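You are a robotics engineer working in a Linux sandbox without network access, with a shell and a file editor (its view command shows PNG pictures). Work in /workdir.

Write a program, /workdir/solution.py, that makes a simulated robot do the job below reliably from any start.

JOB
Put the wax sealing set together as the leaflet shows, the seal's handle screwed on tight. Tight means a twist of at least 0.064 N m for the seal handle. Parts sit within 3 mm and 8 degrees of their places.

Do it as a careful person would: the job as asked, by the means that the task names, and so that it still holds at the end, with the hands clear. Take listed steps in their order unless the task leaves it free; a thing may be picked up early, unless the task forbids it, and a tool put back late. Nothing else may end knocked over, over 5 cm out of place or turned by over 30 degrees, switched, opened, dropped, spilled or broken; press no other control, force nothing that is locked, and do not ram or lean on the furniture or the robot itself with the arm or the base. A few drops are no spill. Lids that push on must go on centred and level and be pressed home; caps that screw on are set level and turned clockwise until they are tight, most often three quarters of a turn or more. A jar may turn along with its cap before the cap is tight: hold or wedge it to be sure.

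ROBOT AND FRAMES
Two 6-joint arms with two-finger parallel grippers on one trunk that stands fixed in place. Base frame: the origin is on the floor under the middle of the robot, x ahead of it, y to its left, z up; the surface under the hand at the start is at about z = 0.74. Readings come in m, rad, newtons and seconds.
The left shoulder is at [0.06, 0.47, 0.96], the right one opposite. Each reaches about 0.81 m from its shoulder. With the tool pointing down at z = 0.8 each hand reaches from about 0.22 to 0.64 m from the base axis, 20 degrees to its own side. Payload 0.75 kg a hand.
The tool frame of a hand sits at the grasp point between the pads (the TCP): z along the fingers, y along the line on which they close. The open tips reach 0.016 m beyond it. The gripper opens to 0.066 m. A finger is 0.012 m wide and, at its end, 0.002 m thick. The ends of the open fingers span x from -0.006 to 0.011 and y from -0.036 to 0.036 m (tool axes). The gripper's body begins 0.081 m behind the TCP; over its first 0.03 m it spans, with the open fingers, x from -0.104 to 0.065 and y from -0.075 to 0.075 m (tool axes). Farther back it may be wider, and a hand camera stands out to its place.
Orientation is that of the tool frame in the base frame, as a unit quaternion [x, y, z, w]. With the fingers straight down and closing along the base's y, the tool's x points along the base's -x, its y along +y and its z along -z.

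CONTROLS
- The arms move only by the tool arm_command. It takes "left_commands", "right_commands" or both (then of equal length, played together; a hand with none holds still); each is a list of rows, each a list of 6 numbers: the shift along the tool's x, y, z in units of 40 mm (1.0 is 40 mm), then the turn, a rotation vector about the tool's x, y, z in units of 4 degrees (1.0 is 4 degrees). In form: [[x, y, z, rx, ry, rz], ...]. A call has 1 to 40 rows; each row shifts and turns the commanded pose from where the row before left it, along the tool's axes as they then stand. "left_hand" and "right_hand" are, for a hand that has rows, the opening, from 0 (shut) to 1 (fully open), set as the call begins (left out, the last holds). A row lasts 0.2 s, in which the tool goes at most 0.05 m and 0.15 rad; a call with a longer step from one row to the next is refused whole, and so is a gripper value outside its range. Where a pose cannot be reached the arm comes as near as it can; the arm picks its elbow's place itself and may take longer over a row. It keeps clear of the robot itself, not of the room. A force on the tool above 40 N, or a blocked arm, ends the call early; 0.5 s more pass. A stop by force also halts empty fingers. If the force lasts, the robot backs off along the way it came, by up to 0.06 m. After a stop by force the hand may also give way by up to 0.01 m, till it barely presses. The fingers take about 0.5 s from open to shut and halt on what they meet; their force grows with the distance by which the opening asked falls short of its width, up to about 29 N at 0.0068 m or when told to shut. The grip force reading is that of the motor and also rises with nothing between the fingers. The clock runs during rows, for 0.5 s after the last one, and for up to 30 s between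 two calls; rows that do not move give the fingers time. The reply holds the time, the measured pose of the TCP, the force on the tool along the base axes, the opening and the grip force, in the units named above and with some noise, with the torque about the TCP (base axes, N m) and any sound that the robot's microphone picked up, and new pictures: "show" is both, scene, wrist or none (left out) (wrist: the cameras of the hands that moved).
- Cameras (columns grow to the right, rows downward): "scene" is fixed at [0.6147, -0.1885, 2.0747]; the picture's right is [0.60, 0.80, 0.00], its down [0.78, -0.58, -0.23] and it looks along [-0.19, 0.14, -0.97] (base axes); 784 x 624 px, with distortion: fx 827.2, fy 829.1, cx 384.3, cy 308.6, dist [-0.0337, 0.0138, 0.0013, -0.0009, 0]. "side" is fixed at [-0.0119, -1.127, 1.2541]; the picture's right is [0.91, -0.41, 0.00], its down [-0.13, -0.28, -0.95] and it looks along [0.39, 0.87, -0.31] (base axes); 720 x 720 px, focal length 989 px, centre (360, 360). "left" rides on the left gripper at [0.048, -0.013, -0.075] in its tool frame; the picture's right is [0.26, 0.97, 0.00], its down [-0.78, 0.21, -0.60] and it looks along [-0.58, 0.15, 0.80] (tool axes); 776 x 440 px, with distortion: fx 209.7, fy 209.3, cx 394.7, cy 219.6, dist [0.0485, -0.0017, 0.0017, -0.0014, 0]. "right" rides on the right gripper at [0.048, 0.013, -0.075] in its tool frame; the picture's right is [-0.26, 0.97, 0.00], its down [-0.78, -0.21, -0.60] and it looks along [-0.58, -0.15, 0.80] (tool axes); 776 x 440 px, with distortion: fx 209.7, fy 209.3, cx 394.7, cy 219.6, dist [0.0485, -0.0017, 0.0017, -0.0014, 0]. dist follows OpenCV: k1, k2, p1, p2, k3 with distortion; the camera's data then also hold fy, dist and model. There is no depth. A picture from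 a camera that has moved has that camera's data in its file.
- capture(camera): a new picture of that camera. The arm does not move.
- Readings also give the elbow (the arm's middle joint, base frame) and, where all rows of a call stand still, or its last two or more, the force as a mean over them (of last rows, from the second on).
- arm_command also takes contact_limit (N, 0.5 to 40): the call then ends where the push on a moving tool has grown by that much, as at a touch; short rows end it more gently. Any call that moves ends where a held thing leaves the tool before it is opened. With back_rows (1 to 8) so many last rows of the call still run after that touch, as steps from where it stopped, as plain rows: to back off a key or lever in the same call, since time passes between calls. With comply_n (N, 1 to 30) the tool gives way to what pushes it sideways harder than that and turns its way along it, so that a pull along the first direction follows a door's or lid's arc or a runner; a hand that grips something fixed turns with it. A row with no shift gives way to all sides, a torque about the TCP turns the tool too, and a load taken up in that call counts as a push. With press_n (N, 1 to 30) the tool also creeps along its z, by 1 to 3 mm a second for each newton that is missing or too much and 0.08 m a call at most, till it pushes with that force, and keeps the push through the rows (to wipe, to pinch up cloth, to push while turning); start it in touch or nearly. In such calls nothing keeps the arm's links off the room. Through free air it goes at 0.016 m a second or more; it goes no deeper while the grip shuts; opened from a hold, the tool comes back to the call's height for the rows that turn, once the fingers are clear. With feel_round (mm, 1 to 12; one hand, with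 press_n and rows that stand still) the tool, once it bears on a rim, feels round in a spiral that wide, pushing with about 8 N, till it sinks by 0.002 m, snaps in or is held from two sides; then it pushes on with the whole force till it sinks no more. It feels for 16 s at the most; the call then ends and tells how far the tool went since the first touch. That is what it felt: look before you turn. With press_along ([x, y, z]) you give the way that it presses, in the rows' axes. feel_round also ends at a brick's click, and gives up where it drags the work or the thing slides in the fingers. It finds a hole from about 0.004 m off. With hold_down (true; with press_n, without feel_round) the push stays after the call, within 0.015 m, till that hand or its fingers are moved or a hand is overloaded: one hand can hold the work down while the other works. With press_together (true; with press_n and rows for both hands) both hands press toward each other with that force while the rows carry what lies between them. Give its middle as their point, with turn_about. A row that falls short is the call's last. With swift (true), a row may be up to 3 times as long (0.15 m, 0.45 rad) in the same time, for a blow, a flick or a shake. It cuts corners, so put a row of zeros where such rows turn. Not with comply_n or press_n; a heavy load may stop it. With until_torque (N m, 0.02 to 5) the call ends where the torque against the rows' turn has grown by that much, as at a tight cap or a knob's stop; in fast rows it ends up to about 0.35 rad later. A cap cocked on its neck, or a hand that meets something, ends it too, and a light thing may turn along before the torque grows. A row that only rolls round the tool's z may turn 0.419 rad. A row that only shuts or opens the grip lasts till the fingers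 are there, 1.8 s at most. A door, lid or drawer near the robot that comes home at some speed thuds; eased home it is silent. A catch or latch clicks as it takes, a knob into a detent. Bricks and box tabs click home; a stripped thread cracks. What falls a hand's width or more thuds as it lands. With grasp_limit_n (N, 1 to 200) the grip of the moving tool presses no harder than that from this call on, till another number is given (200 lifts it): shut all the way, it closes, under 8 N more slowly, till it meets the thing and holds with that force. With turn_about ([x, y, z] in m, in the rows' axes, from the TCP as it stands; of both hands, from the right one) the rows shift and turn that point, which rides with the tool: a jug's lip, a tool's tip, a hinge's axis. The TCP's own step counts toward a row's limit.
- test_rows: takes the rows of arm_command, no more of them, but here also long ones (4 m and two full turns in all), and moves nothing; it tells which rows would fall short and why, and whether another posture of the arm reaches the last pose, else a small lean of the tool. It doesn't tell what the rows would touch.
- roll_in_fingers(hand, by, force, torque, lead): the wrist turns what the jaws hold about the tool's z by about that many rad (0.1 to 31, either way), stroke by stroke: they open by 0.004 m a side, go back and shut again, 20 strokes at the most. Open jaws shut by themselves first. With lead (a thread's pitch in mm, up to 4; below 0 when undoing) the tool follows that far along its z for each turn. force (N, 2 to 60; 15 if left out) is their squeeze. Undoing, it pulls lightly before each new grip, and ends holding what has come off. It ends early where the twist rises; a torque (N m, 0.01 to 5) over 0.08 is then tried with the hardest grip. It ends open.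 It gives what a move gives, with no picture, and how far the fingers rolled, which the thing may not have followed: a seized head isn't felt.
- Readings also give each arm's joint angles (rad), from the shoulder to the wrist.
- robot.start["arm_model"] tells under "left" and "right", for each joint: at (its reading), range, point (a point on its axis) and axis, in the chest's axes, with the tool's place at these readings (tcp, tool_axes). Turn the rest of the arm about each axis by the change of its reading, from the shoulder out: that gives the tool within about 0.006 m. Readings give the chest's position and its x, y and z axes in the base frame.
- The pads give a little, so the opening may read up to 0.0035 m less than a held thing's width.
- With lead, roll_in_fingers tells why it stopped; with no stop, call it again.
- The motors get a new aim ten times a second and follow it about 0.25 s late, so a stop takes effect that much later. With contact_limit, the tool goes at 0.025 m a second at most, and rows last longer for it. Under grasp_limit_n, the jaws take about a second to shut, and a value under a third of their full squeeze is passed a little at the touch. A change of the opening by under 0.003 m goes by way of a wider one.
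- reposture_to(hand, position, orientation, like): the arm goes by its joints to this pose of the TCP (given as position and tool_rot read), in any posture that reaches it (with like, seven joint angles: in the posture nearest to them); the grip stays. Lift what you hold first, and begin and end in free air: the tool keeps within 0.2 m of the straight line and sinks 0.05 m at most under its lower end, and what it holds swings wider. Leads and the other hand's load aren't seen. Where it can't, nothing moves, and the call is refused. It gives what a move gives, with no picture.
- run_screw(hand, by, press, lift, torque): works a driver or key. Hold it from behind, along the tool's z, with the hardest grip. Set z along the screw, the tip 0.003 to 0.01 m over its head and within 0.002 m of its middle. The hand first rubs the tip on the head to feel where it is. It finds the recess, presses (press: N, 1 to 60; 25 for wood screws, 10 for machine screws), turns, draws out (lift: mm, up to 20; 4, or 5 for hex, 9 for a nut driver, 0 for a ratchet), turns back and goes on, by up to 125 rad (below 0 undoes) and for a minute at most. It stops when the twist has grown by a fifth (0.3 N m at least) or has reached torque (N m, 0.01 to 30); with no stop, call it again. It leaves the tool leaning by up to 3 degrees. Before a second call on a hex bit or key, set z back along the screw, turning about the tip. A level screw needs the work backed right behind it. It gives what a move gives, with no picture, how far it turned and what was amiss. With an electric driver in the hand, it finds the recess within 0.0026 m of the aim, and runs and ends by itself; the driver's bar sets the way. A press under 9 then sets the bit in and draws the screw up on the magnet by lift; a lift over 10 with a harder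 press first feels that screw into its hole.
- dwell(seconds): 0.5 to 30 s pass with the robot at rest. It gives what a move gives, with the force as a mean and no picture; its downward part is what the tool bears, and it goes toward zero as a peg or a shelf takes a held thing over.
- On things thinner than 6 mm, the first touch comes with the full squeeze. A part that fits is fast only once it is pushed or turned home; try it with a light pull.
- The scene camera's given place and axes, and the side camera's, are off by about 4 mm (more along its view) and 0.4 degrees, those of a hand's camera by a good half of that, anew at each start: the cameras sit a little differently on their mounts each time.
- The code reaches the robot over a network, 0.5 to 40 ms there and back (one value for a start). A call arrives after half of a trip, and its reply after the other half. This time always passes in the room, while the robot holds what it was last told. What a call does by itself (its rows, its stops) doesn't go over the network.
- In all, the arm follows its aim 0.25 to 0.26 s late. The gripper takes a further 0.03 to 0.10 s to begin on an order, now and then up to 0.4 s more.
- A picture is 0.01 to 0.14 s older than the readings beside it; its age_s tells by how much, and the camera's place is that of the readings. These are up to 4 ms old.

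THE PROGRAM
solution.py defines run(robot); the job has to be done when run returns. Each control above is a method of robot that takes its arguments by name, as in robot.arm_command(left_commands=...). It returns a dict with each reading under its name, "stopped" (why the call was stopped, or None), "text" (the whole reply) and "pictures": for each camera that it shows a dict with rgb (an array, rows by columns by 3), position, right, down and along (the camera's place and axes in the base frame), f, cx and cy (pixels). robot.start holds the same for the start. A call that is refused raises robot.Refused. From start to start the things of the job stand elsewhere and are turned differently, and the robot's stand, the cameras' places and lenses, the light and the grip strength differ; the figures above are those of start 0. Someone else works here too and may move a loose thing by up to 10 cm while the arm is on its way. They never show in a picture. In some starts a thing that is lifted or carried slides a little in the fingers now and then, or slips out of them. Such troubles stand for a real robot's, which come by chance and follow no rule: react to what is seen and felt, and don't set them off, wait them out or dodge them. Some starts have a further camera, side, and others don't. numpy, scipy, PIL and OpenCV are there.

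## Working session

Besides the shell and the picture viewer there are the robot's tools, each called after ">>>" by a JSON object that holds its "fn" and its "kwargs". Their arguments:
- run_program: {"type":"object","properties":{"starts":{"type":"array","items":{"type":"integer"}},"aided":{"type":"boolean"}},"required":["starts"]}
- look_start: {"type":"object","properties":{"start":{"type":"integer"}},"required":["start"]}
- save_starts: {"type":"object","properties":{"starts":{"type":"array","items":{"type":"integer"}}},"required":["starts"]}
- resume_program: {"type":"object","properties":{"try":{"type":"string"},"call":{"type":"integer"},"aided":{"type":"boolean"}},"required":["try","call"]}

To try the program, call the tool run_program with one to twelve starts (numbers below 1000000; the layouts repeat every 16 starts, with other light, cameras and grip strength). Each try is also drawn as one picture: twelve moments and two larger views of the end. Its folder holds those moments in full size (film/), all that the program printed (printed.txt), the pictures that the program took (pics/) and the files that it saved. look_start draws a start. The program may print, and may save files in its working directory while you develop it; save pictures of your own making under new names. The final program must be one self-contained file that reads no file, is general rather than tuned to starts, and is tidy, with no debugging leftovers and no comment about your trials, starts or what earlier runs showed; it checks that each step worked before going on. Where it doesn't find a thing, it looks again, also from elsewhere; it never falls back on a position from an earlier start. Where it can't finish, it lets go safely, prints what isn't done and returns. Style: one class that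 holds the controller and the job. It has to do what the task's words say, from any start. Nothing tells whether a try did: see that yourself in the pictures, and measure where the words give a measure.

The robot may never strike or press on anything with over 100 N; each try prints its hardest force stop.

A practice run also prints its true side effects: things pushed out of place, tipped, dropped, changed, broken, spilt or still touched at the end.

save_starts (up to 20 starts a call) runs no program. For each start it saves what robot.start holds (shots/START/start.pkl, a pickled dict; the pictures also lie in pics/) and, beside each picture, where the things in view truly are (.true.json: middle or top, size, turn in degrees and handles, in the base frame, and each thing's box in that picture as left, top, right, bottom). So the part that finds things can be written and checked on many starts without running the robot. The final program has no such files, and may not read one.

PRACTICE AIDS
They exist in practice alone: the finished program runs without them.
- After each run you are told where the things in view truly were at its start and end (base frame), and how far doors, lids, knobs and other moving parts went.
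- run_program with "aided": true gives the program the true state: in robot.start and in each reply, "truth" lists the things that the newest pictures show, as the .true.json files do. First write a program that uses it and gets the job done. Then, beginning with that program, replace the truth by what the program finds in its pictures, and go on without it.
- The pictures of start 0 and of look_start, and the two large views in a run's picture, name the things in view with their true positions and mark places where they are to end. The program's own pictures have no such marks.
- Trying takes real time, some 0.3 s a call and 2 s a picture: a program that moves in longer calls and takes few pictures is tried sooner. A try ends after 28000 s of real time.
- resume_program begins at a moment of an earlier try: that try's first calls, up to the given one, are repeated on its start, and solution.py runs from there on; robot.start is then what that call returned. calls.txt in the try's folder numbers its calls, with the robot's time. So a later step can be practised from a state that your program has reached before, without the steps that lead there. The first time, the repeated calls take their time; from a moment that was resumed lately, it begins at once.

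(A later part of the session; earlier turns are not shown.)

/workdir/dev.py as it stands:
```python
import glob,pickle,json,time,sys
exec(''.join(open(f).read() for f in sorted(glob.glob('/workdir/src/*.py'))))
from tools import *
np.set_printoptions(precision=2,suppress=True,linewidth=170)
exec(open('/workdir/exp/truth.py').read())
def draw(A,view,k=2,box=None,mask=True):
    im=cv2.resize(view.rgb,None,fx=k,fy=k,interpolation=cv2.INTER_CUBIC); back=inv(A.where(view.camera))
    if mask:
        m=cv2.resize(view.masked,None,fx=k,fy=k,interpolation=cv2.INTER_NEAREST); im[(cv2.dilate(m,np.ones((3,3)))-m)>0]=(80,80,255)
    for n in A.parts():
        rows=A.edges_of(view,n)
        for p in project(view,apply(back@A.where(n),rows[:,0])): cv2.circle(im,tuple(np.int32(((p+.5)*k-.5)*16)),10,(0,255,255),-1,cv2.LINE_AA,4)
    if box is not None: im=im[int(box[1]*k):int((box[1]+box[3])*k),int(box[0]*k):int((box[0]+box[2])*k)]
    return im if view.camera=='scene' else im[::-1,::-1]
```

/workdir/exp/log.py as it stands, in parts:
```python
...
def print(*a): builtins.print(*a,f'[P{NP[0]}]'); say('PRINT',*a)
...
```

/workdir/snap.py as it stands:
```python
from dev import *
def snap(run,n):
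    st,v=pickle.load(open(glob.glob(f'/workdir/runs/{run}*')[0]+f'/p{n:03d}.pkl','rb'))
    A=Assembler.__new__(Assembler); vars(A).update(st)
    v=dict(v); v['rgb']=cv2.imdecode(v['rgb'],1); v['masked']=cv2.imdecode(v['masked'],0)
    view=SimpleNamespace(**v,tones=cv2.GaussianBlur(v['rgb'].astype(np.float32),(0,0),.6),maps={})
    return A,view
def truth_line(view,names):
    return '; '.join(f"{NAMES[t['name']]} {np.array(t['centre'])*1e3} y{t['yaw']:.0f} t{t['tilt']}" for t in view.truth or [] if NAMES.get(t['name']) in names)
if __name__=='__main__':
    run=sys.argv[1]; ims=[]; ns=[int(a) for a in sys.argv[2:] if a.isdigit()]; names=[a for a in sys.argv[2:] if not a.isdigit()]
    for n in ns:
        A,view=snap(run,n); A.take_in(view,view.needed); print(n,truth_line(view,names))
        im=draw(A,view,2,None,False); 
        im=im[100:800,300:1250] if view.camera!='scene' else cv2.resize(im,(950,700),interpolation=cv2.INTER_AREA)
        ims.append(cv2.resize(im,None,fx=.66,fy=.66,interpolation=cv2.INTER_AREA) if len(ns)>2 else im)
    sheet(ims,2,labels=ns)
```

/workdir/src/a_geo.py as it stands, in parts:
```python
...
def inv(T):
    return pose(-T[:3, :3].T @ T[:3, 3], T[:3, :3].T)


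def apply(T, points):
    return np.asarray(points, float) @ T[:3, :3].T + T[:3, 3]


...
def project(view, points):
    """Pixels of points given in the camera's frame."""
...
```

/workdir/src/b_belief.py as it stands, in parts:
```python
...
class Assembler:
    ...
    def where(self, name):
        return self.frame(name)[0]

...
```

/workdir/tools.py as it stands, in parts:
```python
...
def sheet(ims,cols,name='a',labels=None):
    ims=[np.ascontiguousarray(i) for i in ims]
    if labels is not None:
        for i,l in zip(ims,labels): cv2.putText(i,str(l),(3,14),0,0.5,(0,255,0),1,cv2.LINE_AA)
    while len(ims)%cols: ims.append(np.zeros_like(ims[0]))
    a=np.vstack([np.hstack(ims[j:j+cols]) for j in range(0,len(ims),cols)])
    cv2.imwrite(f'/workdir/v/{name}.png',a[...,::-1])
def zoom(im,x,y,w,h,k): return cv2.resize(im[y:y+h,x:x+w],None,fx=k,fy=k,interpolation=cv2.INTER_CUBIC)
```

>>> {"fn": "run_program", "kwargs": {"starts": [0,5,7,9,13,14,15,17,19,28], "aided": true}}

```text
start 0: the program ran to its end; ended at 239 s after 137 calls; force stops 0; side effects: none; picture: runs/021_start0/film.png
truly, at the start (base frame, m): sealing set board middle [0.515, 0.005, 0.747], turned -78.0 degrees; tealight middle [0.521, 0.21, 0.747], turned 20.0 degrees; stove pillar middle [0.377, 0.136, 0.773], turned -79.0 degrees; stove pillar middle [0.386, 0.091, 0.773], turned -79.0 degrees; stove pillar middle [0.395, 0.046, 0.773], turned -79.0 degrees; stove ring middle [0.514, -0.255, 0.745], turned 140.0 degrees; melting spoon middle [0.347, -0.108, 0.748], turned -88.0 degrees; square seal head middle [0.457, -0.146, 0.75], turned -77.0 degrees; seal handle middle [0.512, -0.135, 0.773], turned -162.0 degrees; pillar rack middle [0.39, 0.068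, 0.746], turned -79.0 degrees; letter-m type block middle [0.426, 0.33, 0.752], turned -87.0 degrees; maple washi roll middle [0.306, -0.454, 0.755], turned -90.0 degrees; daisy washi roll middle [0.379, -0.454, 0.747], turned -90.0 degrees; starry washi roll middle [0.452, -0.454, 0.747], turned -90.0 degrees; letter-u type block middle [0.511, 0.335, 0.752], turned -94.0 degrees; letter-t type block middle [0.411, 0.41, 0.752], turned -85.0 degrees
truly, at the end (base frame, m): sealing set board middle [0.516, 0.004, 0.747], turned -78.0 degrees; tealight middle [0.509, 0.04, 0.759], turned 13.0 degrees; stove pillar middle [0.57, 0.054, 0.754], turned -88.0 degrees; stove pillar middle [0.386, 0.091, 0.773], turned -79.0 degrees; stove pillar middle [0.395, 0.046, 0.773], turned -79.0 degrees; stove ring middle [0.514, -0.255, 0.745], turned 140.0 degrees; melting spoon middle [0.347, -0.108, 0.748], turned -88.0 degrees; square seal head middle [0.457, -0.146, 0.75], turned -77.0 degrees; seal handle middle [0.512, -0.135, 0.773], turned -162.0 degrees; maple washi roll middle [0.306, -0.454, 0.755], turned -90.0 degrees; spotted washi roll middle [0.306, -0.527, 0.747], turned -90.0 degrees; daisy washi roll middle [0.379, -0.454, 0.747], turned -90.0 degrees; letter-w type block middle [0.376, 0.483, 0.752], turned -86.0 degrees; maple washi roll middle [0.379, -0.527, 0.747], turned -90.0 degrees; locking wedge middle [0.361, 0.55, 0.75], turned -10.0 degrees; striped washi roll middle [0.306, -0.6, 0.747], turned -90.0 degrees
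Step failed: stopped in row 3 (left hand): the held thing left the tool; the commanded pose is now the measured one [P28]
Step failed: out of the hands' reach: pillar 1 [P29]
Step failed: out of the hands' reach: pillar 1 [P30]
Step failed: out of the hands' reach: pillar 1 [P31]
Step failed: out of the hands' reach: pillar 1 [P32]
Not done: pillar 1, pillar 3, pillar 2, ring, spoon, head, handle, tightening the handle [P32]

start 5: the program ran to its end; ended at 799 s after 558 calls; force stops 0; side effects: none; picture: runs/021_start5/film.png
truly, at the start (base frame, m): sealing set board middle [0.491, -0.031, 0.747], turned -86.0 degrees; tealight middle [0.576, 0.254, 0.747], turned -122.0 degrees; stove pillar middle [0.376, 0.181, 0.773], turned -84.0 degrees; stove pillar middle [0.381, 0.135, 0.773], turned -84.0 degrees; stove pillar middle [0.386, 0.089, 0.773], turned -84.0 degrees; stove ring middle [0.462, -0.187, 0.745], turned 84.0 degrees; melting spoon middle [0.373, -0.113, 0.748], turned -84.0 degrees; square seal head middle [0.549, -0.277, 0.75], turned -51.0 degrees; seal handle middle [0.546, 0.112, 0.773], turned -148.0 degrees; letter-m type block middle [0.426, 0.33, 0.752], turned -87.0 degrees; letter-u type block middle [0.511, 0.335, 0.752], turned -94.0 degrees; letter-t type block middle [0.411, 0.41, 0.752], turned -85.0 degrees; pillar rack middle [0.383, 0.112, 0.746], turned -84.0 degrees; letter-w type block middle [0.376, 0.483, 0.752], turned -86.0 degrees; type holder middle [0.516, 0.505, 0.753], turned -90.0 degrees; letter-v type block middle [0.431, 0.545, 0.752], turned -95.0 degrees
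truly, at the end (base frame, m): sealing set board middle [0.486, -0.033, 0.747], turned -92.0 degrees; tealight middle [0.487, 0.003, 0.759], turned -143.0 degrees; stove pillar middle [0.472, 0.031, 0.775], turned -76.0 degrees; stove pillar middle [0.518, 0.002, 0.775], turned -60.0 degrees; stove pillar middle [0.471, -0.023, 0.775], turned -107.0 degrees; stove ring middle [0.487, 0.004, 0.801], turned 148.0 degrees; melting spoon middle [0.464, -0.026, 0.805], turned -129.0 degrees; square seal head middle [0.485, -0.087, 0.761], turned -4.0 degrees; seal handle middle [0.485, -0.087, 0.797], turned -149.0 degrees; maple washi roll middle [0.306, -0.454, 0.755], turned -90.0 degrees; spotted washi roll middle [0.306, -0.527, 0.747], turned -90.0 degrees; letter-w type block middle [0.376, 0.483, 0.752], turned -86.0 degrees; daisy washi roll middle [0.379, -0.454, 0.747], turned -90.0 degrees; locking wedge middle [0.361, 0.55, 0.75], turned -10.0 degrees; maple washi roll middle [0.379, -0.527, 0.747], turned -90.0 degrees; striped washi roll middle [0.306, -0.6, 0.747], turned -90.0 degrees
The set is together and the handle is tight. [P92]

start 7: the program ran to its end; ended at 825 s after 599 calls; force stops 0; side effects: none; picture: runs/021_start7/film.png
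truly, at the start (base frame, m): sealing set board middle [0.52, 0.003, 0.747], turned -90.0 degrees; tealight middle [0.489, 0.216, 0.747], turned 53.0 degrees; stove pillar middle [0.403, 0.176, 0.773], turned -92.0 degrees; stove pillar middle [0.401, 0.13, 0.773], turned -92.0 degrees; stove pillar middle [0.399, 0.084, 0.773], turned -92.0 degrees; stove ring middle [0.491, -0.225, 0.745], turned -129.0 degrees; melting spoon middle [0.351, -0.201, 0.748], turned -96.0 degrees; square seal head middle [0.368, -0.07, 0.75], turned 110.0 degrees; seal handle middle [0.424, 0.275, 0.773], turned -82.0 degrees; pillar rack middle [0.4, 0.107, 0.746], turned -92.0 degrees; letter-m type block middle [0.426, 0.33, 0.752], turned -87.0 degrees; letter-t type block middle [0.411, 0.41, 0.752], turned -85.0 degrees; letter-u type block middle [0.511, 0.335, 0.752], turned -94.0 degrees; sealing set leaflet middle [0.685, -0.052, 0.873], turned -88.0 degrees
truly, at the end (base frame, m): sealing set board middle [0.521, 0.002, 0.747], turned -92.0 degrees; tealight middle [0.522, 0.037, 0.759], turned 37.0 degrees; stove pillar middle [0.553, 0.037, 0.775], turned -106.0 degrees; stove pillar middle [0.507, 0.065, 0.775], turned -91.0 degrees; stove pillar middle [0.506, 0.012, 0.775], turned -101.0 degrees; stove ring middle [0.522, 0.038, 0.801], turned 149.0 degrees; melting spoon middle [0.499, 0.008, 0.805], turned -127.0 degrees; square seal head middle [0.52, -0.052, 0.761], turned 176.0 degrees; seal handle middle [0.52, -0.052, 0.797], turned 143.0 degrees; maple washi roll middle [0.306, -0.454, 0.755], turned -90.0 degrees; spotted washi roll middle [0.306, -0.527, 0.747], turned -90.0 degrees; letter-w type block middle [0.376, 0.483, 0.752], turned -86.0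 degrees; daisy washi roll middle [0.379, -0.454, 0.747], turned -90.0 degrees; locking wedge middle [0.361, 0.55, 0.75], turned -10.0 degrees; maple washi roll middle [0.379, -0.527, 0.747], turned -90.0 degrees; striped washi roll middle [0.306, -0.6, 0.747], turned -90.0 degrees
Step failed: not where it should be: ring [P42]
The set is together and the handle is tight. [P99]

start 9: the program ran to its end; ended at 893 s after 633 calls; force stops 0; side effects: none; picture: runs/021_start9/film.png
truly, at the start (base frame, m): sealing set board middle [0.542, 0.114, 0.747], turned 96.0 degrees; tealight middle [0.557, 0.313, 0.747], turned -15.0 degrees; stove pillar middle [0.431, 0.219, 0.773], turned -94.0 degrees; stove pillar middle [0.428, 0.173, 0.773], turned -94.0 degrees; stove pillar middle [0.425, 0.127, 0.773], turned -94.0 degrees; stove ring middle [0.579, -0.068, 0.745], turned -12.0 degrees; melting spoon middle [0.398, -0.093, 0.748], turned -94.0 degrees; square seal head middle [0.496, -0.085, 0.75], turned 76.0 degrees; seal handle middle [0.46, -0.017, 0.773], turned 81.0 degrees; pillar rack middle [0.426, 0.15, 0.746], turned -94.0 degrees; letter-m type block middle [0.476, 0.38, 0.752], turned -87.0 degrees; maple washi roll middle [0.356, -0.404, 0.755], turned -90.0 degrees; daisy washi roll middle [0.429, -0.404, 0.747], turned -90.0 degrees; letter-t type block middle [0.461, 0.46, 0.752], turned -85.0 degrees; letter-u type block middle [0.561, 0.385, 0.752], turned -94.0 degrees; starry washi roll middle [0.502, -0.404, 0.747], turned -90.0 degrees
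truly, at the end (base frame, m): sealing set board middle [0.543, 0.117, 0.747], turned 96.0 degrees; tealight middle [0.547, 0.081, 0.759], turned -52.0 degrees; stove pillar middle [0.56, 0.11, 0.775], turned -99.0 degrees; stove pillar middle [0.516, 0.078, 0.775], turned -99.0 degrees; stove pillar middle [0.565, 0.056, 0.775], turned -70.0 degrees; stove ring middle [0.547, 0.081, 0.801], turned -25.0 degrees; melting spoon middle [0.567, 0.116, 0.805], turned 60.0 degrees; square seal head middle [0.538, 0.171, 0.761], turned 93.0 degrees; seal handle middle [0.538, 0.171, 0.797], turned 88.0 degrees; maple washi roll middle [0.356, -0.404, 0.755], turned -90.0 degrees; spotted washi roll middle [0.356, -0.477, 0.747], turned -90.0 degrees; striped washi roll middle [0.356, -0.55, 0.747], turned -90.0 degrees; maple washi roll middle [0.429, -0.477, 0.747], turned -90.0 degrees; letter-w type block middle [0.426, 0.533, 0.752], turned -86.0 degrees; daisy washi roll middle [0.429, -0.404, 0.747], turned -90.0 degrees; fern washi roll middle [0.429, -0.55, 0.747], turned -90.0 degrees
Step failed: stopped in row 3 (right hand): the held thing left the tool; the commanded pose is now the measured one [P45]
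Step failed: not where it should be: head [P74]
The set is together and the handle is tight. [P113]

start 13: the program ran to its end; ended at 1065 s after 847 calls; force stops 0; side effects: none; picture: runs/021_start13/film.png
truly, at the start (base frame, m): sealing set board middle [0.583, 0.018, 0.747], turned -90.0 degrees; tealight middle [0.544, 0.156, 0.747], turned -156.0 degrees; stove pillar middle [0.452, 0.159, 0.773], turned -106.0 degrees; stove pillar middle [0.44, 0.115, 0.773], turned -106.0 degrees; stove pillar middle [0.427, 0.071, 0.773], turned -106.0 degrees; stove ring middle [0.551, -0.151, 0.745], turned -92.0 degrees; melting spoon middle [0.46, -0.162, 0.748], turned -85.0 degrees; square seal head middle [0.49, -0.054, 0.75], turned -76.0 degrees; seal handle middle [0.493, 0.268, 0.773], turned -172.0 degrees; pillar rack middle [0.433, 0.093, 0.746], turned -106.0 degrees; letter-m type block middle [0.476, 0.38, 0.752], turned -87.0 degrees; letter-u type block middle [0.561, 0.385, 0.752], turned -94.0 degrees; letter-t type block middle [0.461, 0.46, 0.752], turned -85.0 degrees; maple washi roll middle [0.356, -0.404, 0.755], turned -90.0 degrees; daisy washi roll middle [0.429, -0.404, 0.747], turned -90.0 degrees; letter-w type block middle [0.426, 0.533, 0.752], turned -86.0 degrees
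truly, at the end (base frame, m): sealing set board middle [0.583, 0.016, 0.747], turned -90.0 degrees; tealight middle [0.583, 0.052, 0.759], turned -165.0 degrees; stove pillar middle [0.614, 0.052, 0.775], turned -45.0 degrees; stove pillar middle [0.568, 0.08, 0.775], turned -90.0 degrees; stove pillar middle [0.568, 0.026, 0.775], turned -122.0 degrees; stove ring middle [0.583, 0.053, 0.801], turned -90.0 degrees; melting spoon middle [0.558, 0.021, 0.805], turned -126.0 degrees; square seal head middle [0.583, -0.038, 0.761], turned -93.0 degrees; seal handle middle [0.583, -0.038, 0.797], turned -90.0 degrees; maple washi roll middle [0.356, -0.404, 0.755], turned -90.0 degrees; spotted washi roll middle [0.356, -0.477, 0.747], turned -90.0 degrees; striped washi roll middle [0.356, -0.55, 0.747], turned -90.0 degrees; maple washi roll middle [0.429, -0.477, 0.747], turned -90.0 degrees; daisy washi roll middle [0.429, -0.404, 0.747], turned -90.0 degrees; letter-w type block middle [0.426, 0.533, 0.752], turned -86.0 degrees; fern washi roll middle [0.429, -0.55, 0.747], turned -90.0 degrees
The set is together and the handle is tight. [P123]

start 14: the program ran to its end; ended at 937 s after 726 calls; force stops 0; side effects: none; picture: runs/021_start14/film.png
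truly, at the start (base frame, m): sealing set board middle [0.568, -0.005, 0.747], turned -94.0 degrees; tealight middle [0.593, 0.194, 0.747], turned -37.0 degrees; stove pillar middle [0.449, 0.151, 0.773], turned -88.0 degrees; stove pillar middle [0.451, 0.105, 0.773], turned -88.0 degrees; stove pillar middle [0.452, 0.059, 0.773], turned -88.0 degrees; stove ring middle [0.552, -0.214, 0.745], turned 89.0 degrees; melting spoon middle [0.448, -0.135, 0.748], turned -73.0 degrees; square seal head middle [0.371, -0.073, 0.75], turned -51.0 degrees; seal handle middle [0.4, 0.248, 0.773], turned 70.0 degrees; pillar rack middle [0.451, 0.082, 0.746], turned -88.0 degrees; letter-m type block middle [0.476, 0.33, 0.752], turned -87.0 degrees; letter-t type block middle [0.461, 0.41, 0.752], turned -85.0 degrees; letter-u type block middle [0.561, 0.335, 0.752], turned -94.0 degrees; maple washi roll middle [0.356, -0.454, 0.755], turned -90.0 degrees; letter-w type block middle [0.426, 0.483, 0.752], turned -86.0 degrees; daisy washi roll middle [0.429, -0.454, 0.747], turned -90.0 degrees
truly, at the end (base frame, m): sealing set board middle [0.569, -0.005, 0.747], turned -95.0 degrees; tealight middle [0.572, 0.03, 0.759], turned -51.0 degrees; stove pillar middle [0.554, 0.005, 0.775], turned -64.0 degrees; stove pillar middle [0.602, 0.028, 0.775], turned -19.0 degrees; stove pillar middle [0.559, 0.058, 0.775], turned -80.0 degrees; stove ring middle [0.572, 0.03, 0.801], turned 25.0 degrees; melting spoon middle [0.548, 0.001, 0.805], turned -130.0 degrees; square seal head middle [0.564, -0.059, 0.761], turned -8.0 degrees; seal handle middle [0.564, -0.059, 0.797], turned 164.0 degrees; maple washi roll middle [0.356, -0.454, 0.755], turned -90.0 degrees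; spotted washi roll middle [0.356, -0.527, 0.747], turned -90.0 degrees; letter-w type block middle [0.426, 0.483, 0.752], turned -86.0 degrees; locking wedge middle [0.411, 0.55, 0.75], turned -10.0 degrees; daisy washi roll middle [0.429, -0.454, 0.747], turned -90.0 degrees; striped washi roll middle [0.356, -0.6, 0.747], turned -90.0 degrees; maple washi roll middle [0.429, -0.527, 0.747], turned -90.0 degrees
The set is together and the handle is tight. [P115]

start 15: the program ran to its end; ended at 833 s after 604 calls; force stops 0; side effects: none; picture: runs/021_start15/film.png
truly, at the start (base frame, m): sealing set board middle [0.506, -0.06, 0.747], turned -84.0 degrees; tealight middle [0.505, 0.115, 0.747], turned -136.0 degrees; stove pillar middle [0.367, 0.095, 0.773], turned -78.0 degrees; stove pillar middle [0.376, 0.05, 0.773], turned -78.0 degrees; stove pillar middle [0.386, 0.005, 0.773], turned -78.0 degrees; stove ring middle [0.517, -0.236, 0.745], turned -168.0 degrees; melting spoon middle [0.356, -0.201, 0.748], turned -97.0 degrees; square seal head middle [0.571, 0.228, 0.75], turned -52.0 degrees; seal handle middle [0.418, -0.235, 0.773], turned 20.0 degrees; pillar rack middle [0.381, 0.027, 0.746], turned -78.0 degrees; maple washi roll middle [0.306, -0.454, 0.755], turned -90.0 degrees; daisy washi roll middle [0.379, -0.454, 0.747], turned -90.0 degrees; starry washi roll middle [0.452, -0.454, 0.747], turned -90.0 degrees; maple washi roll middle [0.379, -0.527, 0.747], turned -90.0 degrees; spotted washi roll middle [0.306, -0.527, 0.747], turned -90.0 degrees; starry washi roll middle [0.452, -0.527, 0.747], turned -90.0 degrees
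truly, at the end (base frame, m): sealing set board middle [0.511, -0.057, 0.747], turned -86.0 degrees; tealight middle [0.507, -0.022, 0.759], turned -145.0 degrees; stove pillar middle [0.49, 0.004, 0.775], turned -85.0 degrees; stove pillar middle [0.495, -0.049, 0.775], turned -113.0 degrees; stove pillar middle [0.538, -0.019, 0.775], turned -98.0 degrees; stove ring middle [0.508, -0.021, 0.801], turned 155.0 degrees; melting spoon middle [0.488, -0.055, 0.805], turned -121.0 degrees; square seal head middle [0.515, -0.111, 0.761], turned -179.0 degrees; seal handle middle [0.515, -0.111, 0.797], turned 17.0 degrees; maple washi roll middle [0.306, -0.454, 0.755], turned -90.0 degrees; spotted washi roll middle [0.306, -0.527, 0.747], turned -90.0 degrees; letter-w type block middle [0.376, 0.483, 0.752], turned -86.0 degrees; daisy washi roll middle [0.379, -0.454, 0.747], turned -90.0 degrees; maple washi roll middle [0.379, -0.527, 0.747], turned -90.0 degrees; striped washi roll middle [0.306, -0.6, 0.747], turned -90.0 degrees; letter-t type block middle [0.411, 0.41, 0.752], turned -85.0 degrees
The set is together and the handle is tight. [P102]

start 17: the program ran to its end; ended at 885 s after 676 calls; force stops 0; side effects: none; picture: runs/021_start17/film.png
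truly, at the start (base frame, m): sealing set board middle [0.516, -0.025, 0.747], turned -90.0 degrees; tealight middle [0.474, 0.135, 0.747], turned -58.0 degrees; stove pillar middle [0.384, 0.191, 0.773], turned -81.0 degrees; stove pillar middle [0.391, 0.146, 0.773], turned -81.0 degrees; stove pillar middle [0.398, 0.1, 0.773], turned -81.0 degrees; stove ring middle [0.525, -0.198, 0.745], turned -72.0 degrees; melting spoon middle [0.358, -0.158, 0.748], turned -80.0 degrees; square seal head middle [0.429, -0.224, 0.75], turned 173.0 degrees; seal handle middle [0.33, -0.021, 0.773], turned 37.0 degrees; pillar rack middle [0.394, 0.123, 0.746], turned -81.0 degrees; letter-m type block middle [0.426, 0.33, 0.752], turned -87.0 degrees; letter-u type block middle [0.511, 0.335, 0.752], turned -94.0 degrees; letter-t type block middle [0.411, 0.41, 0.752], turned -85.0 degrees; sealing set leaflet middle [0.695, -0.025, 0.873], turned -90.0 degrees; letter-w type block middle [0.376, 0.483, 0.752], turned -86.0 degrees; maple washi roll middle [0.306, -0.454, 0.755], turned -90.0 degrees
truly, at the end (base frame, m): sealing set board middle [0.517, -0.025, 0.747], turned -90.0 degrees; tealight middle [0.517, 0.011, 0.759], turned -42.0 degrees; stove pillar middle [0.502, -0.015, 0.775], turned -46.0 degrees; stove pillar middle [0.502, 0.039, 0.775], turned -76.0 degrees; stove pillar middle [0.548, 0.012, 0.775], turned -102.0 degrees; stove ring middle [0.517, 0.012, 0.801], turned -90.0 degrees; melting spoon middle [0.494, -0.021, 0.805], turned -125.0 degrees; square seal head middle [0.517, -0.079, 0.761], turned -93.0 degrees; seal handle middle [0.517, -0.079, 0.797], turned 17.0 degrees; maple washi roll middle [0.306, -0.454, 0.755], turned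 -90.0 degrees; spotted washi roll middle [0.306, -0.527, 0.747], turned -90.0 degrees; letter-w type block middle [0.376, 0.483, 0.752], turned -86.0 degrees; daisy washi roll middle [0.379, -0.454, 0.747], turned -90.0 degrees; locking wedge middle [0.361, 0.55, 0.75], turned -10.0 degrees; maple washi roll middle [0.379, -0.527, 0.747], turned -90.0 degrees; letter-t type block middle [0.411, 0.41, 0.752], turned -85.0 degrees
Step failed: not where it should be: tealight [P6]
Step failed: stopped in row 1 (right hand): the held thing left the tool; the commanded pose is now the measured one [P59]
The set is together and the handle is tight. [P112]

start 19: the program ran to its end; ended at 590 s after 237 calls; force stops 0; side effects: none; picture: runs/021_start19/film.png
truly, at the start (base frame, m): sealing set board middle [0.481, -0.012, 0.747], turned -91.0 degrees; tealight middle [0.514, 0.221, 0.747], turned 50.0 degrees; stove pillar middle [0.376, 0.168, 0.773], turned -94.0 degrees; stove pillar middle [0.373, 0.122, 0.773], turned -94.0 degrees; stove pillar middle [0.37, 0.076, 0.773], turned -94.0 degrees; stove ring middle [0.526, -0.19, 0.745], turned -70.0 degrees; melting spoon middle [0.353, -0.206, 0.748], turned -86.0 degrees; square seal head middle [0.439, -0.139, 0.75], turned 122.0 degrees; seal handle middle [0.369, 0.238, 0.773], turned 117.0 degrees; letter-m type block middle [0.426, 0.33, 0.752], turned -87.0 degrees; pillar rack middle [0.372, 0.099, 0.746], turned -94.0 degrees; letter-u type block middle [0.511, 0.335, 0.752], turned -94.0 degrees; letter-t type block middle [0.411, 0.41, 0.752], turned -85.0 degrees; letter-w type block middle [0.376, 0.483, 0.752], turned -86.0 degrees; type holder middle [0.516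, 0.505, 0.753], turned -90.0 degrees; locking wedge middle [0.361, 0.55, 0.75], turned -10.0 degrees
truly, at the end (base frame, m): sealing set board middle [0.481, -0.012, 0.747], turned -91.0 degrees; tealight middle [0.482, 0.023, 0.759], turned 34.0 degrees; stove pillar middle [0.36, 0.137, 0.758], turned -31.0 degrees; stove pillar middle [0.467, 0.05, 0.775], turned -91.0 degrees; stove pillar middle [0.513, 0.023, 0.775], turned -91.0 degrees; stove ring middle [0.526, -0.19, 0.745], turned -70.0 degrees; melting spoon middle [0.353, -0.206, 0.748], turned -86.0 degrees; square seal head middle [0.439, -0.139, 0.75], turned 122.0 degrees; seal handle middle [0.369, 0.238, 0.773], turned 117.0 degrees; maple washi roll middle [0.306, -0.454, 0.755], turned -90.0 degrees; spotted washi roll middle [0.306, -0.527, 0.747], turned -90.0 degrees; letter-w type block middle [0.376, 0.483, 0.752], turned -86.0 degrees; daisy washi roll middle [0.379, -0.454, 0.747], turned -90.0 degrees; locking wedge middle [0.361, 0.55, 0.75], turned -10.0 degrees; maple washi roll middle [0.379, -0.527, 0.747], turned -90.0 degrees; striped washi roll middle [0.306, -0.6, 0.747], turned -90.0 degrees
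Step failed: stopped in row 1 (left hand): the held thing left the tool; the commanded pose is now the measured one [P36]
Step failed: out of the hands' reach: pillar 3 [P38]
Step failed: cannot find: pillar 3 [P44]
Step failed: cannot find: pillar 3 [P50]
Step failed: cannot find: pillar 3 [P56]
Step failed: cannot find: pillar 3 [P62]
Not done: pillar 3, ring, spoon, head, handle, tightening the handle [P62]

start 28: the program ran to its end; ended at 1001 s after 763 calls; force stops 0; side effects: none; picture: runs/021_start28/film.png
truly, at the start (base frame, m): sealing set board middle [0.551, 0.059, 0.747], turned -107.0 degrees; tealight middle [0.527, 0.224, 0.747], turned -20.0 degrees; stove pillar middle [0.418, 0.155, 0.773], turned -90.0 degrees; stove pillar middle [0.418, 0.109, 0.773], turned -90.0 degrees; stove pillar middle [0.418, 0.063, 0.773], turned -90.0 degrees; stove ring middle [0.558, -0.23, 0.745], turned 9.0 degrees; melting spoon middle [0.436, -0.14, 0.748], turned -71.0 degrees; square seal head middle [0.419, 0.231, 0.75], turned -89.0 degrees; seal handle middle [0.461, 0.234, 0.773], turned -4.0 degrees; letter-m type block middle [0.476, 0.33, 0.752], turned -87.0 degrees; pillar rack middle [0.418, 0.086, 0.746], turned -90.0 degrees; letter-t type block middle [0.461, 0.41, 0.752], turned -85.0 degrees; letter-u type block middle [0.561, 0.335, 0.752], turned -94.0 degrees; letter-w type block middle [0.426, 0.483, 0.752], turned -86.0 degrees; locking wedge middle [0.411, 0.55, 0.75], turned -10.0 degrees; letter-v type block middle [0.481, 0.545, 0.752], turned -95.0 degrees
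truly, at the end (base frame, m): sealing set board middle [0.553, 0.06, 0.747], turned -108.0 degrees; tealight middle [0.565, 0.094, 0.759], turned -10.0 degrees; stove pillar middle [0.558, 0.124, 0.775], turned -78.0 degrees; stove pillar middle [0.594, 0.084, 0.775], turned -64.0 degrees; stove pillar middle [0.542, 0.073, 0.775], turned -93.0 degrees; stove ring middle [0.565, 0.094, 0.801], turned 132.0 degrees; melting spoon middle [0.532, 0.07, 0.805], turned -146.0 degrees; square seal head middle [0.536, 0.008, 0.761], turned -111.0 degrees; seal handle middle [0.536, 0.008, 0.797], turned 11.0 degrees; maple washi roll middle [0.356, -0.454, 0.755], turned -90.0 degrees; spotted washi roll middle [0.356, -0.527, 0.747], turned -90.0 degrees; daisy washi roll middle [0.429, -0.454, 0.747], turned -90.0 degrees; striped washi roll middle [0.356, -0.6, 0.747], turned -90.0 degrees; letter-w type block middle [0.426, 0.483, 0.752], turned -86.0 degrees; maple washi roll middle [0.429, -0.527, 0.747], turned -90.0 degrees; locking wedge middle [0.411, 0.55, 0.75], turned -10.0 degrees
The set is together and the handle is tight. [P128]
```

```bash
cd /workdir; python brief.py 021; grep -n "STOPPED" -B12 -A16 runs/021_start0/log.txt | cut -c1-220 | head -70
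```

```text
021_0  S tea@95l15~. pil1@150l20. pil1@194l20 ! is now the measured one! S pil1@224 !e hands' reach: pillar 1! S pil1@231 !e hands' reach: pillar 1! S pil1@235 !e hands' reach: pillar 1! S pil1@239 !e hands' reach: pillar 1! END 239
021_13  S tea@64l25~. pil1@122l30. pil3@171l25. pil2@210l20~. rin@255r5* rin@281r45. spo@321r30. hea@365r30. han@401l40~.~..~.. screw@579r40x17:------------------FF I spo@992l30~. END 1064
021_14  S tea@65l25. pil1@115l35~. pil2@159l20~. pil3@196l25. rin@234r35~. spo@302r20. hea@340r20. han@380l45~. screw@446r35x21:--------------FF I spo@835r25~. spo@881r25. END 936
021_15  S tea@64l25. pil1@110r20. pil3@165r10~. pil2@202l15~. rin@258r15. spo@314r5. hea@354l25_T. hea@412r0~.. han@481r5. screw@519r5x37:-------FF I END 833
021_17  S tea@64l20 !e it should be: tealight! S tea@94l20~. pil1@136l25~. pil3@180l20. pil2@226l15. rin@272r25.. spo@339r10~_T ! is now the measured one! S spo@376r10. hea@425r15. hea@478r10. han@511r10. screw@545r25x29:----------FF I END 885
021_19  S tea@63l10. pil1@107l15. pil2@147l5. pil3@187l15 ! is now the measured one! S pil3@235 !e hands' reach: pillar 3! S !cannot find: pillar 3! S !cannot find: pillar 3! S !cannot find: pillar 3! S !cannot find: pillar 3! END 590
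021_28  S tea@64l15.~. pil1@135l25~~. pil2@180l10~. pil3@221l15~. rin@266r5_T. rin@312r5_T. rin@343l35. spo@399r30~~. hea@463l15~_T. hea@524r30. han@578l25~~. screw@638l40x19:---------------FF I END 1000
021_5  S tea@62l25. pil1@115l20. pil3@157r20. pil2@213l10. rin@265r15. spo@317r5. hea@356r0~. han@396l35~. ?spo I screw@461r0x37:--------FF I END 799
021_7  S tea@62l15. pil1@111l20. pil2@150l10~. pil3@193l20. rin@231r25 !where it should be: ring! S rin@262r25~.. spo@320r18. hea@359r15~. han@406l35. screw@467r30x27:-----------FF I END 824
021_9  S tea@62l15. pil2@110l20. pil3@149l10. pil1@186l10. rin@223r40_T ! is now the measured one! S rin@274r40. spo@329r5_T. spo@372l10. hea@429r5 !where it should be: head! S hea@471l30... han@548l15~. screw@592l0x37:--------FF I END 893
151-   c [ 1.2 -0.  -0.1] went [ 2.6 -1.   0.9] F [-3.   2.3  2.8]
152-   c [-0.6  0.6 -0.7] went [-0.2  0.4 -0.3] F [-2.5  1.5  2.4]
153-   c [-0.5  0.3 -0.5] went [-0.   0.3 -0.5] F [ 2.3 -1.5  2.3]
154-  <settle True
155-  >grip left 0  #119 t203/352
156-  <grip 0.011
157-  P28 #122 boa/268:93 tea/168:107 pil1/103:94(3mm) rin/72:93 hea/69:87 han/35:100
158-    held pillar 1 [16.6 -0.5 44.5] ax[-23.6   0.8] yaw16.6 on board [-37.3  30.6  22.7] ax[0.8 0. ] yaw-165.3 w 0.011
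159- <take True
160- plan pillar 1 cost=0.2739 hand=left grasp=[ 3.   1.1 47.3]/15/156 width=0.011 end=13
161- >put pillar 1 board [-36.  31.   7.]/-165/0  #122 t206/361
162-  >travel left [541.   45.5 819.5]/131/156  #122 t206/361
163:   STOPPED stopped in row 3 (left hand): the held thing left the tool; the commanded pose is now the measured one
164-   TEXT stopped in row 3 (left hand): the held thing left the tool; the commanded pose is now the measured one
165-   >anchor left  #124 t209/364
166-PRINT Step failed: stopped in row 3 (left hand): the held thing left the tool; the commanded pose is now the measured one
167->recover  #125 t209/365
168- >grip left 0.0141  #125 t209/365
169- <grip 0.0139
170- >survey  #127 t213/368
171-  >travel left [262.8 460.1 986.5]/-178/180  #127 t213/368
172-  P29 #131 boa/224:94 spo/133:100 rac/124:96 rin/94:97 hea/41:71 pil1/40:50 pil3/40:92 pil2/39:90 tea/38:86 han/26:100
173-  spot head False
174-  spot pillar 1 (None, '[552.2  47.1 746. ] ax[55.9 12.6] yaw16.0')
175->fit pillar 1  #131 t224/388
176- plan pillar 1 cost=inf
177- >plan_stopover pillar 1 [552.2  47.1 746. ]/16/90  #131 t224/388
178- <plan_stopover cost=inf
179-PRINT Step failed: out of the hands' reach: pillar 1
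```

View /workdir/runs/021_start0/film.png

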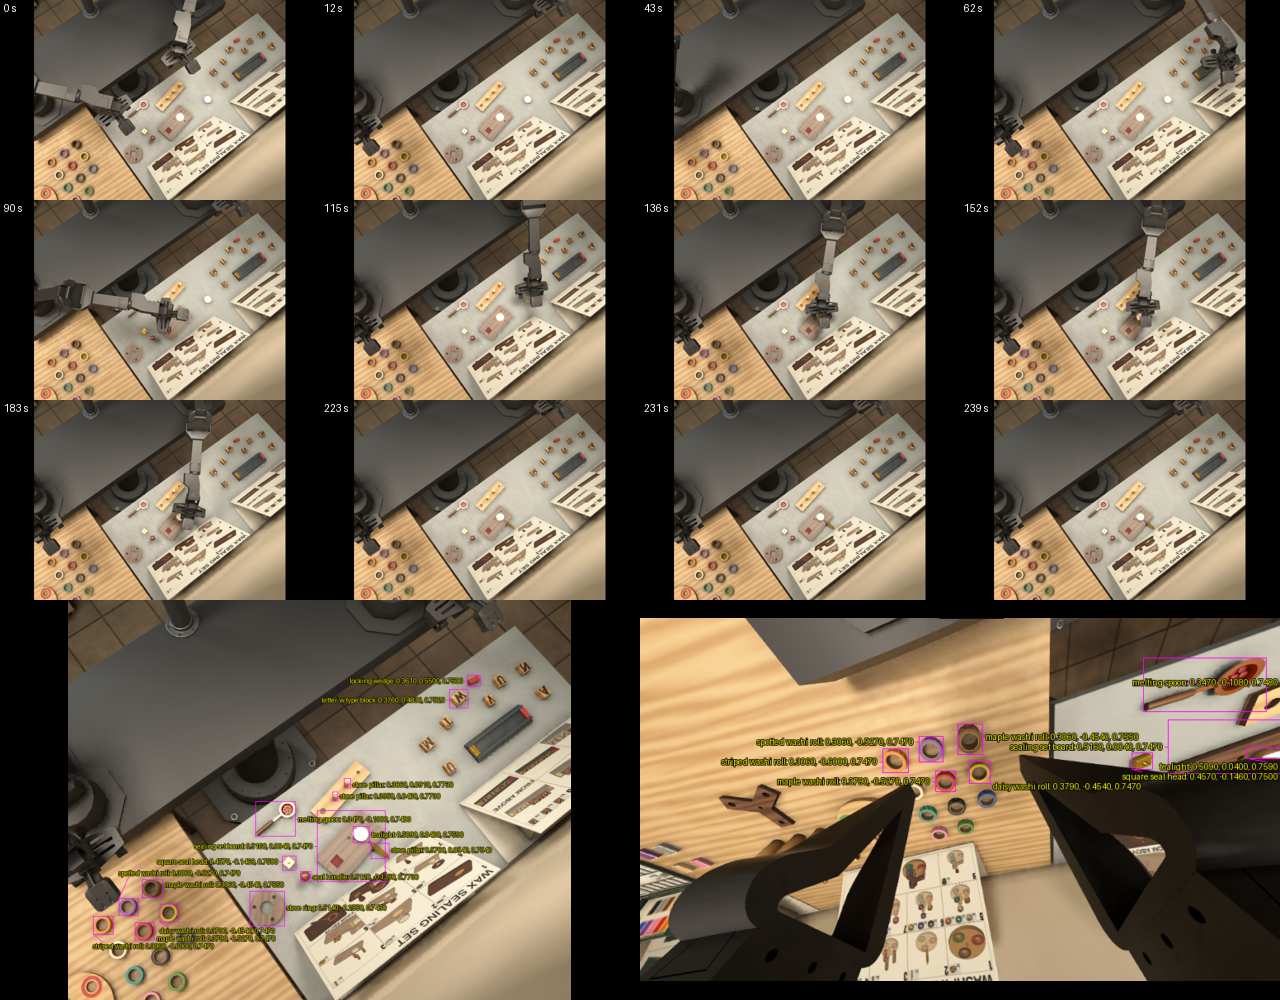

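```bash
cd /workdir; sed -n 100,146p runs/021_start0/log.txt | cut -c1-170; grep -n "STOPPED" -B8 -A14 runs/021_start19/log.txt | cut -c1-200 | head -40
```

```text
  >grip left 0  #78 t164/270
  <grip 0.0111
  P19 #81 rac/139:94 pil1/103:96 boa/91:97 han/21:95
    held pillar 1 [13.6 -0.3 45.1] ax[-19.5   0.3] yaw16.1 on board [-156.6 -109.7   26.6] ax[ 0.1 -0. ] yaw179.7 w 0.0111
 <take True
 plan pillar 1 cost=0.2501 hand=left grasp=[ 2.5  0.7 47.1]/15/160 width=0.0111 end=13
 >put pillar 1 board [-36.  31.   7.]/-165/0  #81 t167/278
  >travel left [540.9  45.6 819.2]/132/160  #81 t167/278
  P20 #85 boa/285:96 pil1/102:92 tea/91:106 rin/70:99 hea/69:88 han/41:98
    held pillar 1 [13.6 -0.3 45.2] ax[-19.6   0.4] yaw16.1 on board [-35.7  32.9  34.4] ax[-0.3 -0.4] yaw-164.6 w 0.0111
  P21 #87 boa/261:93 tea/183:107 pil1/103:97 hea/69:88 rin/69:96 han/29:97
    held pillar 1 [13.6 -0.3 45.2] ax[-19.5   0.3] yaw16.1 on board [-36.8  32.2  20.5] ax[ 0.1 -0.3] yaw-164.8 w 0.0111
  >settle left [541.4  45.4 804.3]/132/160 [13.6 -0.3 45.2] 0.6  #87 t176/296
   c [-0.7 -0.7 -2.5] went [-1.4 -0.4 -2.9] F [-6.6  7.2  2.1]
   c [ 0.3 -0.5 -0.4] went [-0.1 -0.1 -0.2] F [-5.5  3.6  2.2]
   c [ 0.4 -0.4 -0.3] went [ 0.3 -1.  -2. ] F [0.  1.9 3. ]
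  <settle True
  P22 #91 boa/254:93 tea/181:106 pil1/102:89+89 hea/69:90 rin/62:97
    held pillar 1 [13.5 -0.3 45.3] ax[-19.4   0.3] yaw16.1 on board [-36.   30.4  14.6] ax[-0.  -0.1] yaw-165.0 w 0.0111
  >sink left [541.4  45.3 794.3]/132/160 [13.5 -0.3 45.3] 0.007 0.6  #91 t178/302
   c [0.4 0.1 0. ] went [-0.1  0.1 -0.2] F [-6.9  7.4  1.1]
   c [0.5 0.  0. ] went [ 0.1 -0.  -0.1] F [-7.9  7.6  0.1]
   c [0.4 0.  0. ] went [-0.4  0.3 -0.8] F [-14.5  12.1   1.7]
   c [ 0.7 -0.2  0. ] went [ 0.5 -0.4 -0.1] F [-6.3  4.9  1. ]
   c [ 0.4  0.1 -2.2] went [ 1.  -0.5 -0.1] F [-7.4  5.7  1.9]
   c [-0.3  0.4  0. ] went [-0.3  0.6 -2.3] F [-14.4  13.3   1.1]
   c [-0.1 -0.  -2.2] went [ 0.3  0.8 -1.2] F [-8.2  6.3  1.8]
   c [-0.3 -0.5 -2.2] went [-0.7 -0.3 -1.4] F [-7.6  5.7  1.8]
   c [ 0.2 -0.3 -2.2] went [ 0.2 -0.2 -1.1] F [-1.   2.1  2.8]
   c [ 0.  -0.2 -2.2] went [ 0.1 -0.1  0. ] F [-7.1  6.5  5.1]
   c [-0.  -0.1 -2.2] went [ 0.4 -0.3  0. ] F [-8.2  8.   6. ]
   c [-0.3  0.1 -2.2] went [ 0.2 -0.1 -0.1] F [-2.   1.8  6.9]
   c [-0.5  0.2 -2.2] went [ 1.9 -1.8  0.1] F [ 2.7 -1.9  8.5]
  P23 #105 boa/233:92 tea/182:102 pil1/92:86+90 hea/69:86 rin/65:97
    held pillar 1 [14.1  0.6 44.9] ax[-21.3  -0.7] yaw16.3 on board [-34.4  32.9   7.3] ax[ 1.7 -0.2] yaw-164.9 w 0.0111
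  >let_go pillar 1 board  #105 t189/323
   >grip left 0.0251  #106 t190/325
   <grip 0.0252
   P24 #109 boa/254:95 tea/91:104 pil1/85:86+84 hea/69:90 rin/23:100 han/21:100
      pillar 1 on board [-33.6  33.3   7.3] ax[-2.7 -3. ] yaw-164.9 
>fit pillar 1  #109 t194/334
 plan pillar 1 cost=0.5282 hand=left grasp=[ 2.9  0.8 47.7]/15/160 width=0.012 end=13
 >take pillar 1 cost=0.5282 hand=left grasp=[ 2.9  0.8 47.7]/15/160 width=0.012 end=13  #109 t194/334
  >travel left [541.1  45.3 849.7]/131/156 0.066  #109 t194/334
  P25 #111 boa/234:96 tea/85:99 pil1/84:93 hea/69:93 han/24:100
     pillar 1 on board [-33.7  33.1   7.4] ax[-2.7 -2.9] yaw-165.0 
  P26 #113 boa/253:96 tea/93:102 pil1/82:84+84 hea/69:91 han/29:100 rin/23:96
190-  >grip left 0  #142 t200/389
191-  <grip 0.0114
192-  P36 #145 rac/211:93 han/163:93 pil3/99:91 boa/61:98 pil1/35:91
193-    held pillar 3 [11.3 -0.4 46.5] ax[-14.8   0.5] yaw45.8 on board [-179.4 -105.3   25.1] ax[-0.2 -0.5] yaw176.7 w 0.0114
194- <take True
195- plan pillar 3 cost=0.1345 hand=left grasp=[ 0.7  0.8 47.9]/45/165 width=0.0114 end=12
196- >put pillar 3 board [ -9.2 -15.5   7. ]/180/0  #145 t203/399
197-  >travel left [463.6   1.1 819.9]/134/165  #145 t203/399
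198:   STOPPED stopped in row 1 (left hand): the held thing left the tool; the commanded pose is now the measured one
199-   TEXT stopped in row 1 (left hand): the held thing left the tool; the commanded pose is now the measured one
200-   >anchor left  #147 t206/403
201-PRINT Step failed: stopped in row 1 (left hand): the held thing left the tool; the commanded pose is now the measured one
202->recover  #148 t207/404
203- >grip left 0.014  #148 t207/404
204- <grip 0.0141
205- >survey  #149 t208/406
206-  >travel left [262.8 460.1 986.5]/-178/180  #149 t208/406
207-  P37 #152 boa/185:95 rac/157:82 spo/122:97 rin/101:96 pil2/57:88 pil3/55:5 han/50:96 pil1/56:91 hea/39:92 tea/38:122
208-  spot pillar 3 False
209-  >travel left [122.8 599.7 986.5]/174/180  #152 t215/417
210-  >travel right [ 122.8 -599.7  986.5]/-174/180  #154 t226/427
211-  P38 #156 boa/185:94 rac/156:81 spo/122:98 rin/101:96 pil2/57:88 pil1/56:88 pil3/55:5 han/50:98 hea/39:95 tea/38:118
212-  spot pillar 3 (None, '[492.8 425.8 746. ] ax[57.2 -3.6] yaw174.4')
```

```bash
cd /workdir; for s in 9 17; do grep -n "STOPPED" -B6 -A14 runs/021_start$s/log.txt | cut -c1-170; done; grep -h "STOPPED" runs/019*/log.txt | sort | uniq -c
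```

```text
232- plan ring cost=inf
233- >set_down ring  #174 t253/507
234-  >plan_stopover ring None  #174 t253/507
235-  <plan_stopover cost=3.122 hand=right grasp=[-28.   -7.7  21.2]/116/141 width=0.0244 end=2 place=[555. -30. 740.]/120/0
236-  >put ring None [555. -30. 740.]/120/0  #174 t253/509
237-   >travel right [575.6 -50.5 779.2]/-124/141  #174 t253/509
238:    STOPPED stopped in row 3 (right hand): the held thing left the tool; the commanded pose is now the measured one
239-    TEXT stopped in row 3 (right hand): the held thing left the tool; the commanded pose is now the measured one
240-    >anchor right  #176 t257/514
241-PRINT Step failed: stopped in row 3 (right hand): the held thing left the tool; the commanded pose is now the measured one
242->recover  #177 t258/515
243- >grip left 0.039  #177 t258/515
244- <grip 0.0391
245- >grip right 0.014  #178 t260/516
246- <grip 0.014
247- >survey  #180 t264/521
248-  >travel right [ 262.8 -460.1  986.5]/178/180  #180 t264/521
249-  P46 #183 boa/186:97 spo/129:98 rac/124:96 rin/95:11 pil1/42:90 pil3/42:95 pil2/39:77 hea/39:85 han/37:95 tea/35:121
250-  spot ring (None, '[575.9 -72.1 740. ] ax[0. 0.] yaw113.2')
251->fit ring  #183 t274/534
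252- plan ring cost=2.314 hand=right grasp=[-29.8  -7.4  20.4]/120/140 width=0.025 end=0
362- plan spoon cost=inf
363- >set_down spoon  #282 t360/692
364-  >plan_stopover spoon None  #282 t360/692
365-  <plan_stopover cost=0.2507 hand=right grasp=[52.6 -0.6 26.9]/-1/179 width=0 end=0 place=[435. -15. 755.]/-120/7
366-  >put spoon None [435. -15. 755.]/-120/7  #282 t360/694
367-   >travel right [406.6 -62.5 793.7]/-121/174  #282 t360/694
368:    STOPPED stopped in row 1 (right hand): the held thing left the tool; the commanded pose is now the measured one
369-    TEXT stopped in row 1 (right hand): the held thing left the tool; the commanded pose is now the measured one
370-    >anchor right  #283 t364/697
371-PRINT Step failed: stopped in row 1 (right hand): the held thing left the tool; the commanded pose is now the measured one
372->recover  #284 t365/698
373- >grip left 0.039  #284 t365/698
374- <grip 0.0391
375- >grip right 0.014  #285 t366/700
376- <grip 0.0139
377- >survey  #287 t370/705
378-  >travel right [ 262.8 -460.1  986.5]/178/180  #287 t370/705
379-  P60 #289 boa/176:98 spo/167:97 rac/164:98 rin/139:85 hea/51:96 han/48:92 pil3/21:100
380-  spot spoon (None, '[ 357.8 -121.7  755. ] ax[ 1.3 -6.5] yaw-78.7')
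381->fit spoon  #289 t376/718
382- plan spoon cost=0.4201 hand=right grasp=[62.1 -0.  15.4]/-0/170 width=0.0114 end=0
      1    STOPPED stopped in row 1 (right hand): the held thing left the tool; the commanded pose is now the measured one
```

```bash
cd /workdir; export OMP_NUM_THREADS=1 OPENBLAS_NUM_THREADS=1
sed -n 213,245p runs/021_start19/log.txt | cut -c1-170
python - <<'E'
from snap import *
ims=[]
for run,n,name in (('021_start19',37,'pillar'),('021_start0',29,'pillar')):
    A,view=snap(run,n); print(truth_line(view,['pillar']))
    c=np.array([.36,.137,.758] if n==37 else [.57,.054,.754]); p=project(view,apply(inv(A.where('scene')),c)).astype(int)
    ims.append(zoom(view.rgb,p[0]-60,p[1]-45,120,90,5))
for n in (41,42):
    A,view=snap('021_start19',n); p=project(view,apply(inv(A.where(view.camera)),[.36,.137,.758])).astype(int); print(view.camera,p)
    p=np.clip(p,(100,75),(676,365))
    ims.append(zoom(view.rgb,p[0]-100,p[1]-75,200,150,3)[::-1,::-1])
sheet(ims,2)
for n in (22,23,24,25,27):
    A,view=snap('021_start0',n); print(n,truth_line(view,['pillar','board']))
E
```

```text
>fit pillar 3  #156 t235/441
 plan pillar 3 cost=inf
 >plan_stopover pillar 3 [492.8 425.8 746. ]/174/90  #156 t235/441
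 <plan_stopover cost=inf
PRINT Step failed: out of the hands' reach: pillar 3
>recover  #156 t235/442
 >grip left 0.0281  #156 t235/442
 <grip 0.028
 >survey  #157 t238/446
  >travel left [262.8 460.1 986.5]/-178/180  #157 t238/446
  >travel right [ 262.8 -460.1  986.5]/178/180  #159 t248/457
  P39 #162 boa/186:94 rac/161:81 spo/122:98 rin/100:96 pil2/57:88 pil1/56:88 han/50:96 pil3/44:68 hea/39:95 tea/38:118
  spot pillar 3 False
  >travel left [122.8 599.7 986.5]/174/180  #162 t257/470
  >travel right [ 122.8 -599.7  986.5]/-174/180  #164 t268/478
  P40 #166 boa/186:94 rac/161:81 spo/122:97 rin/100:96 pil2/57:89 pil1/56:86 han/50:98 pil3/44:66 hea/39:92 tea/38:118
  spot pillar 3 False
  >travel right [ 262.8 -460.1  986.5]/178/180  #166 t276/490
  >travel left [453.8  45.9 937.7]/133/175 0.066  #168 t287/499
  P41 #171 boa/197:95 spo/91:85 rin/67:99 pil2/56:82 pil1/55:69 tea/53:113 rac/46:87
  spot pillar 3 False
  >travel left [454.9 247.3 937.7]/151/175 0.066  #171 t302/515
  P42 #173 rac/127:100 boa/58:100 pil3/47:36
  spot pillar 3 False
  >travel left [262.8 460.1 986.5]/-178/180  #173 t307/522
  >travel right [453.8 -45.9 937.7]/-133/175 0.066  #174 t315/529
  P43 #177 boa/236:96 rin/147:97 rac/122:92(3mm) pil1/55:82 pil2/54:93 tea/50:112 hea/41:85
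  spot pillar 3 False
  >travel right [ 454.9 -247.3  937.7]/-151/175 0.066  #177 t325/543
  P44 #179 rin/151:96 boa/95:98 rac/88:99 hea/66:85
  spot pillar 3 False
PRINT Step failed: cannot find: pillar 3
>recover  #179 t331/552
pillar [360. 137. 758.] y-31 t90; pillar [467.  50. 775.] y-91 t0; pillar [513.  23. 775.] y-91 t0
pillar [570.  54. 754.] y-88 t112; pillar [386.  91. 773.] y-79 t0; pillar [395.  46. 773.] y-79 t0
left camera [ 444 -137]
left camera [234   6]
22 board [516.   4. 747.] y-79 t0; pillar [539.  46. 783.] y-64 t0; pillar [386.  91. 773.] y-79 t0; pillar [395.  46. 773.] y-79 t0
23 board [516.   4. 747.] y-79 t0; pillar [541.  44. 776.] y-63 t4; pillar [386.  91. 773.] y-79 t0; pillar [395.  46. 773.] y-79 t0
24 board [516.   4. 747.] y-79 t0; pillar [539.  45. 775.] y-70 t0; pillar [386.  91. 773.] y-79 t0; pillar [395.  46. 773.] y-79 t0
25 board [516.   4. 747.] y-79 t0; pillar [539.  45. 775.] y-70 t0; pillar [386.  91. 773.] y-79 t0; pillar [395.  46. 773.] y-79 t0
27 board [516.   4. 747.] y-79 t0; pillar [539.  45. 775.] y-70 t0; pillar [386.  91. 773.] y-79 t0; pillar [395.  46. 773.] y-79 t0
```

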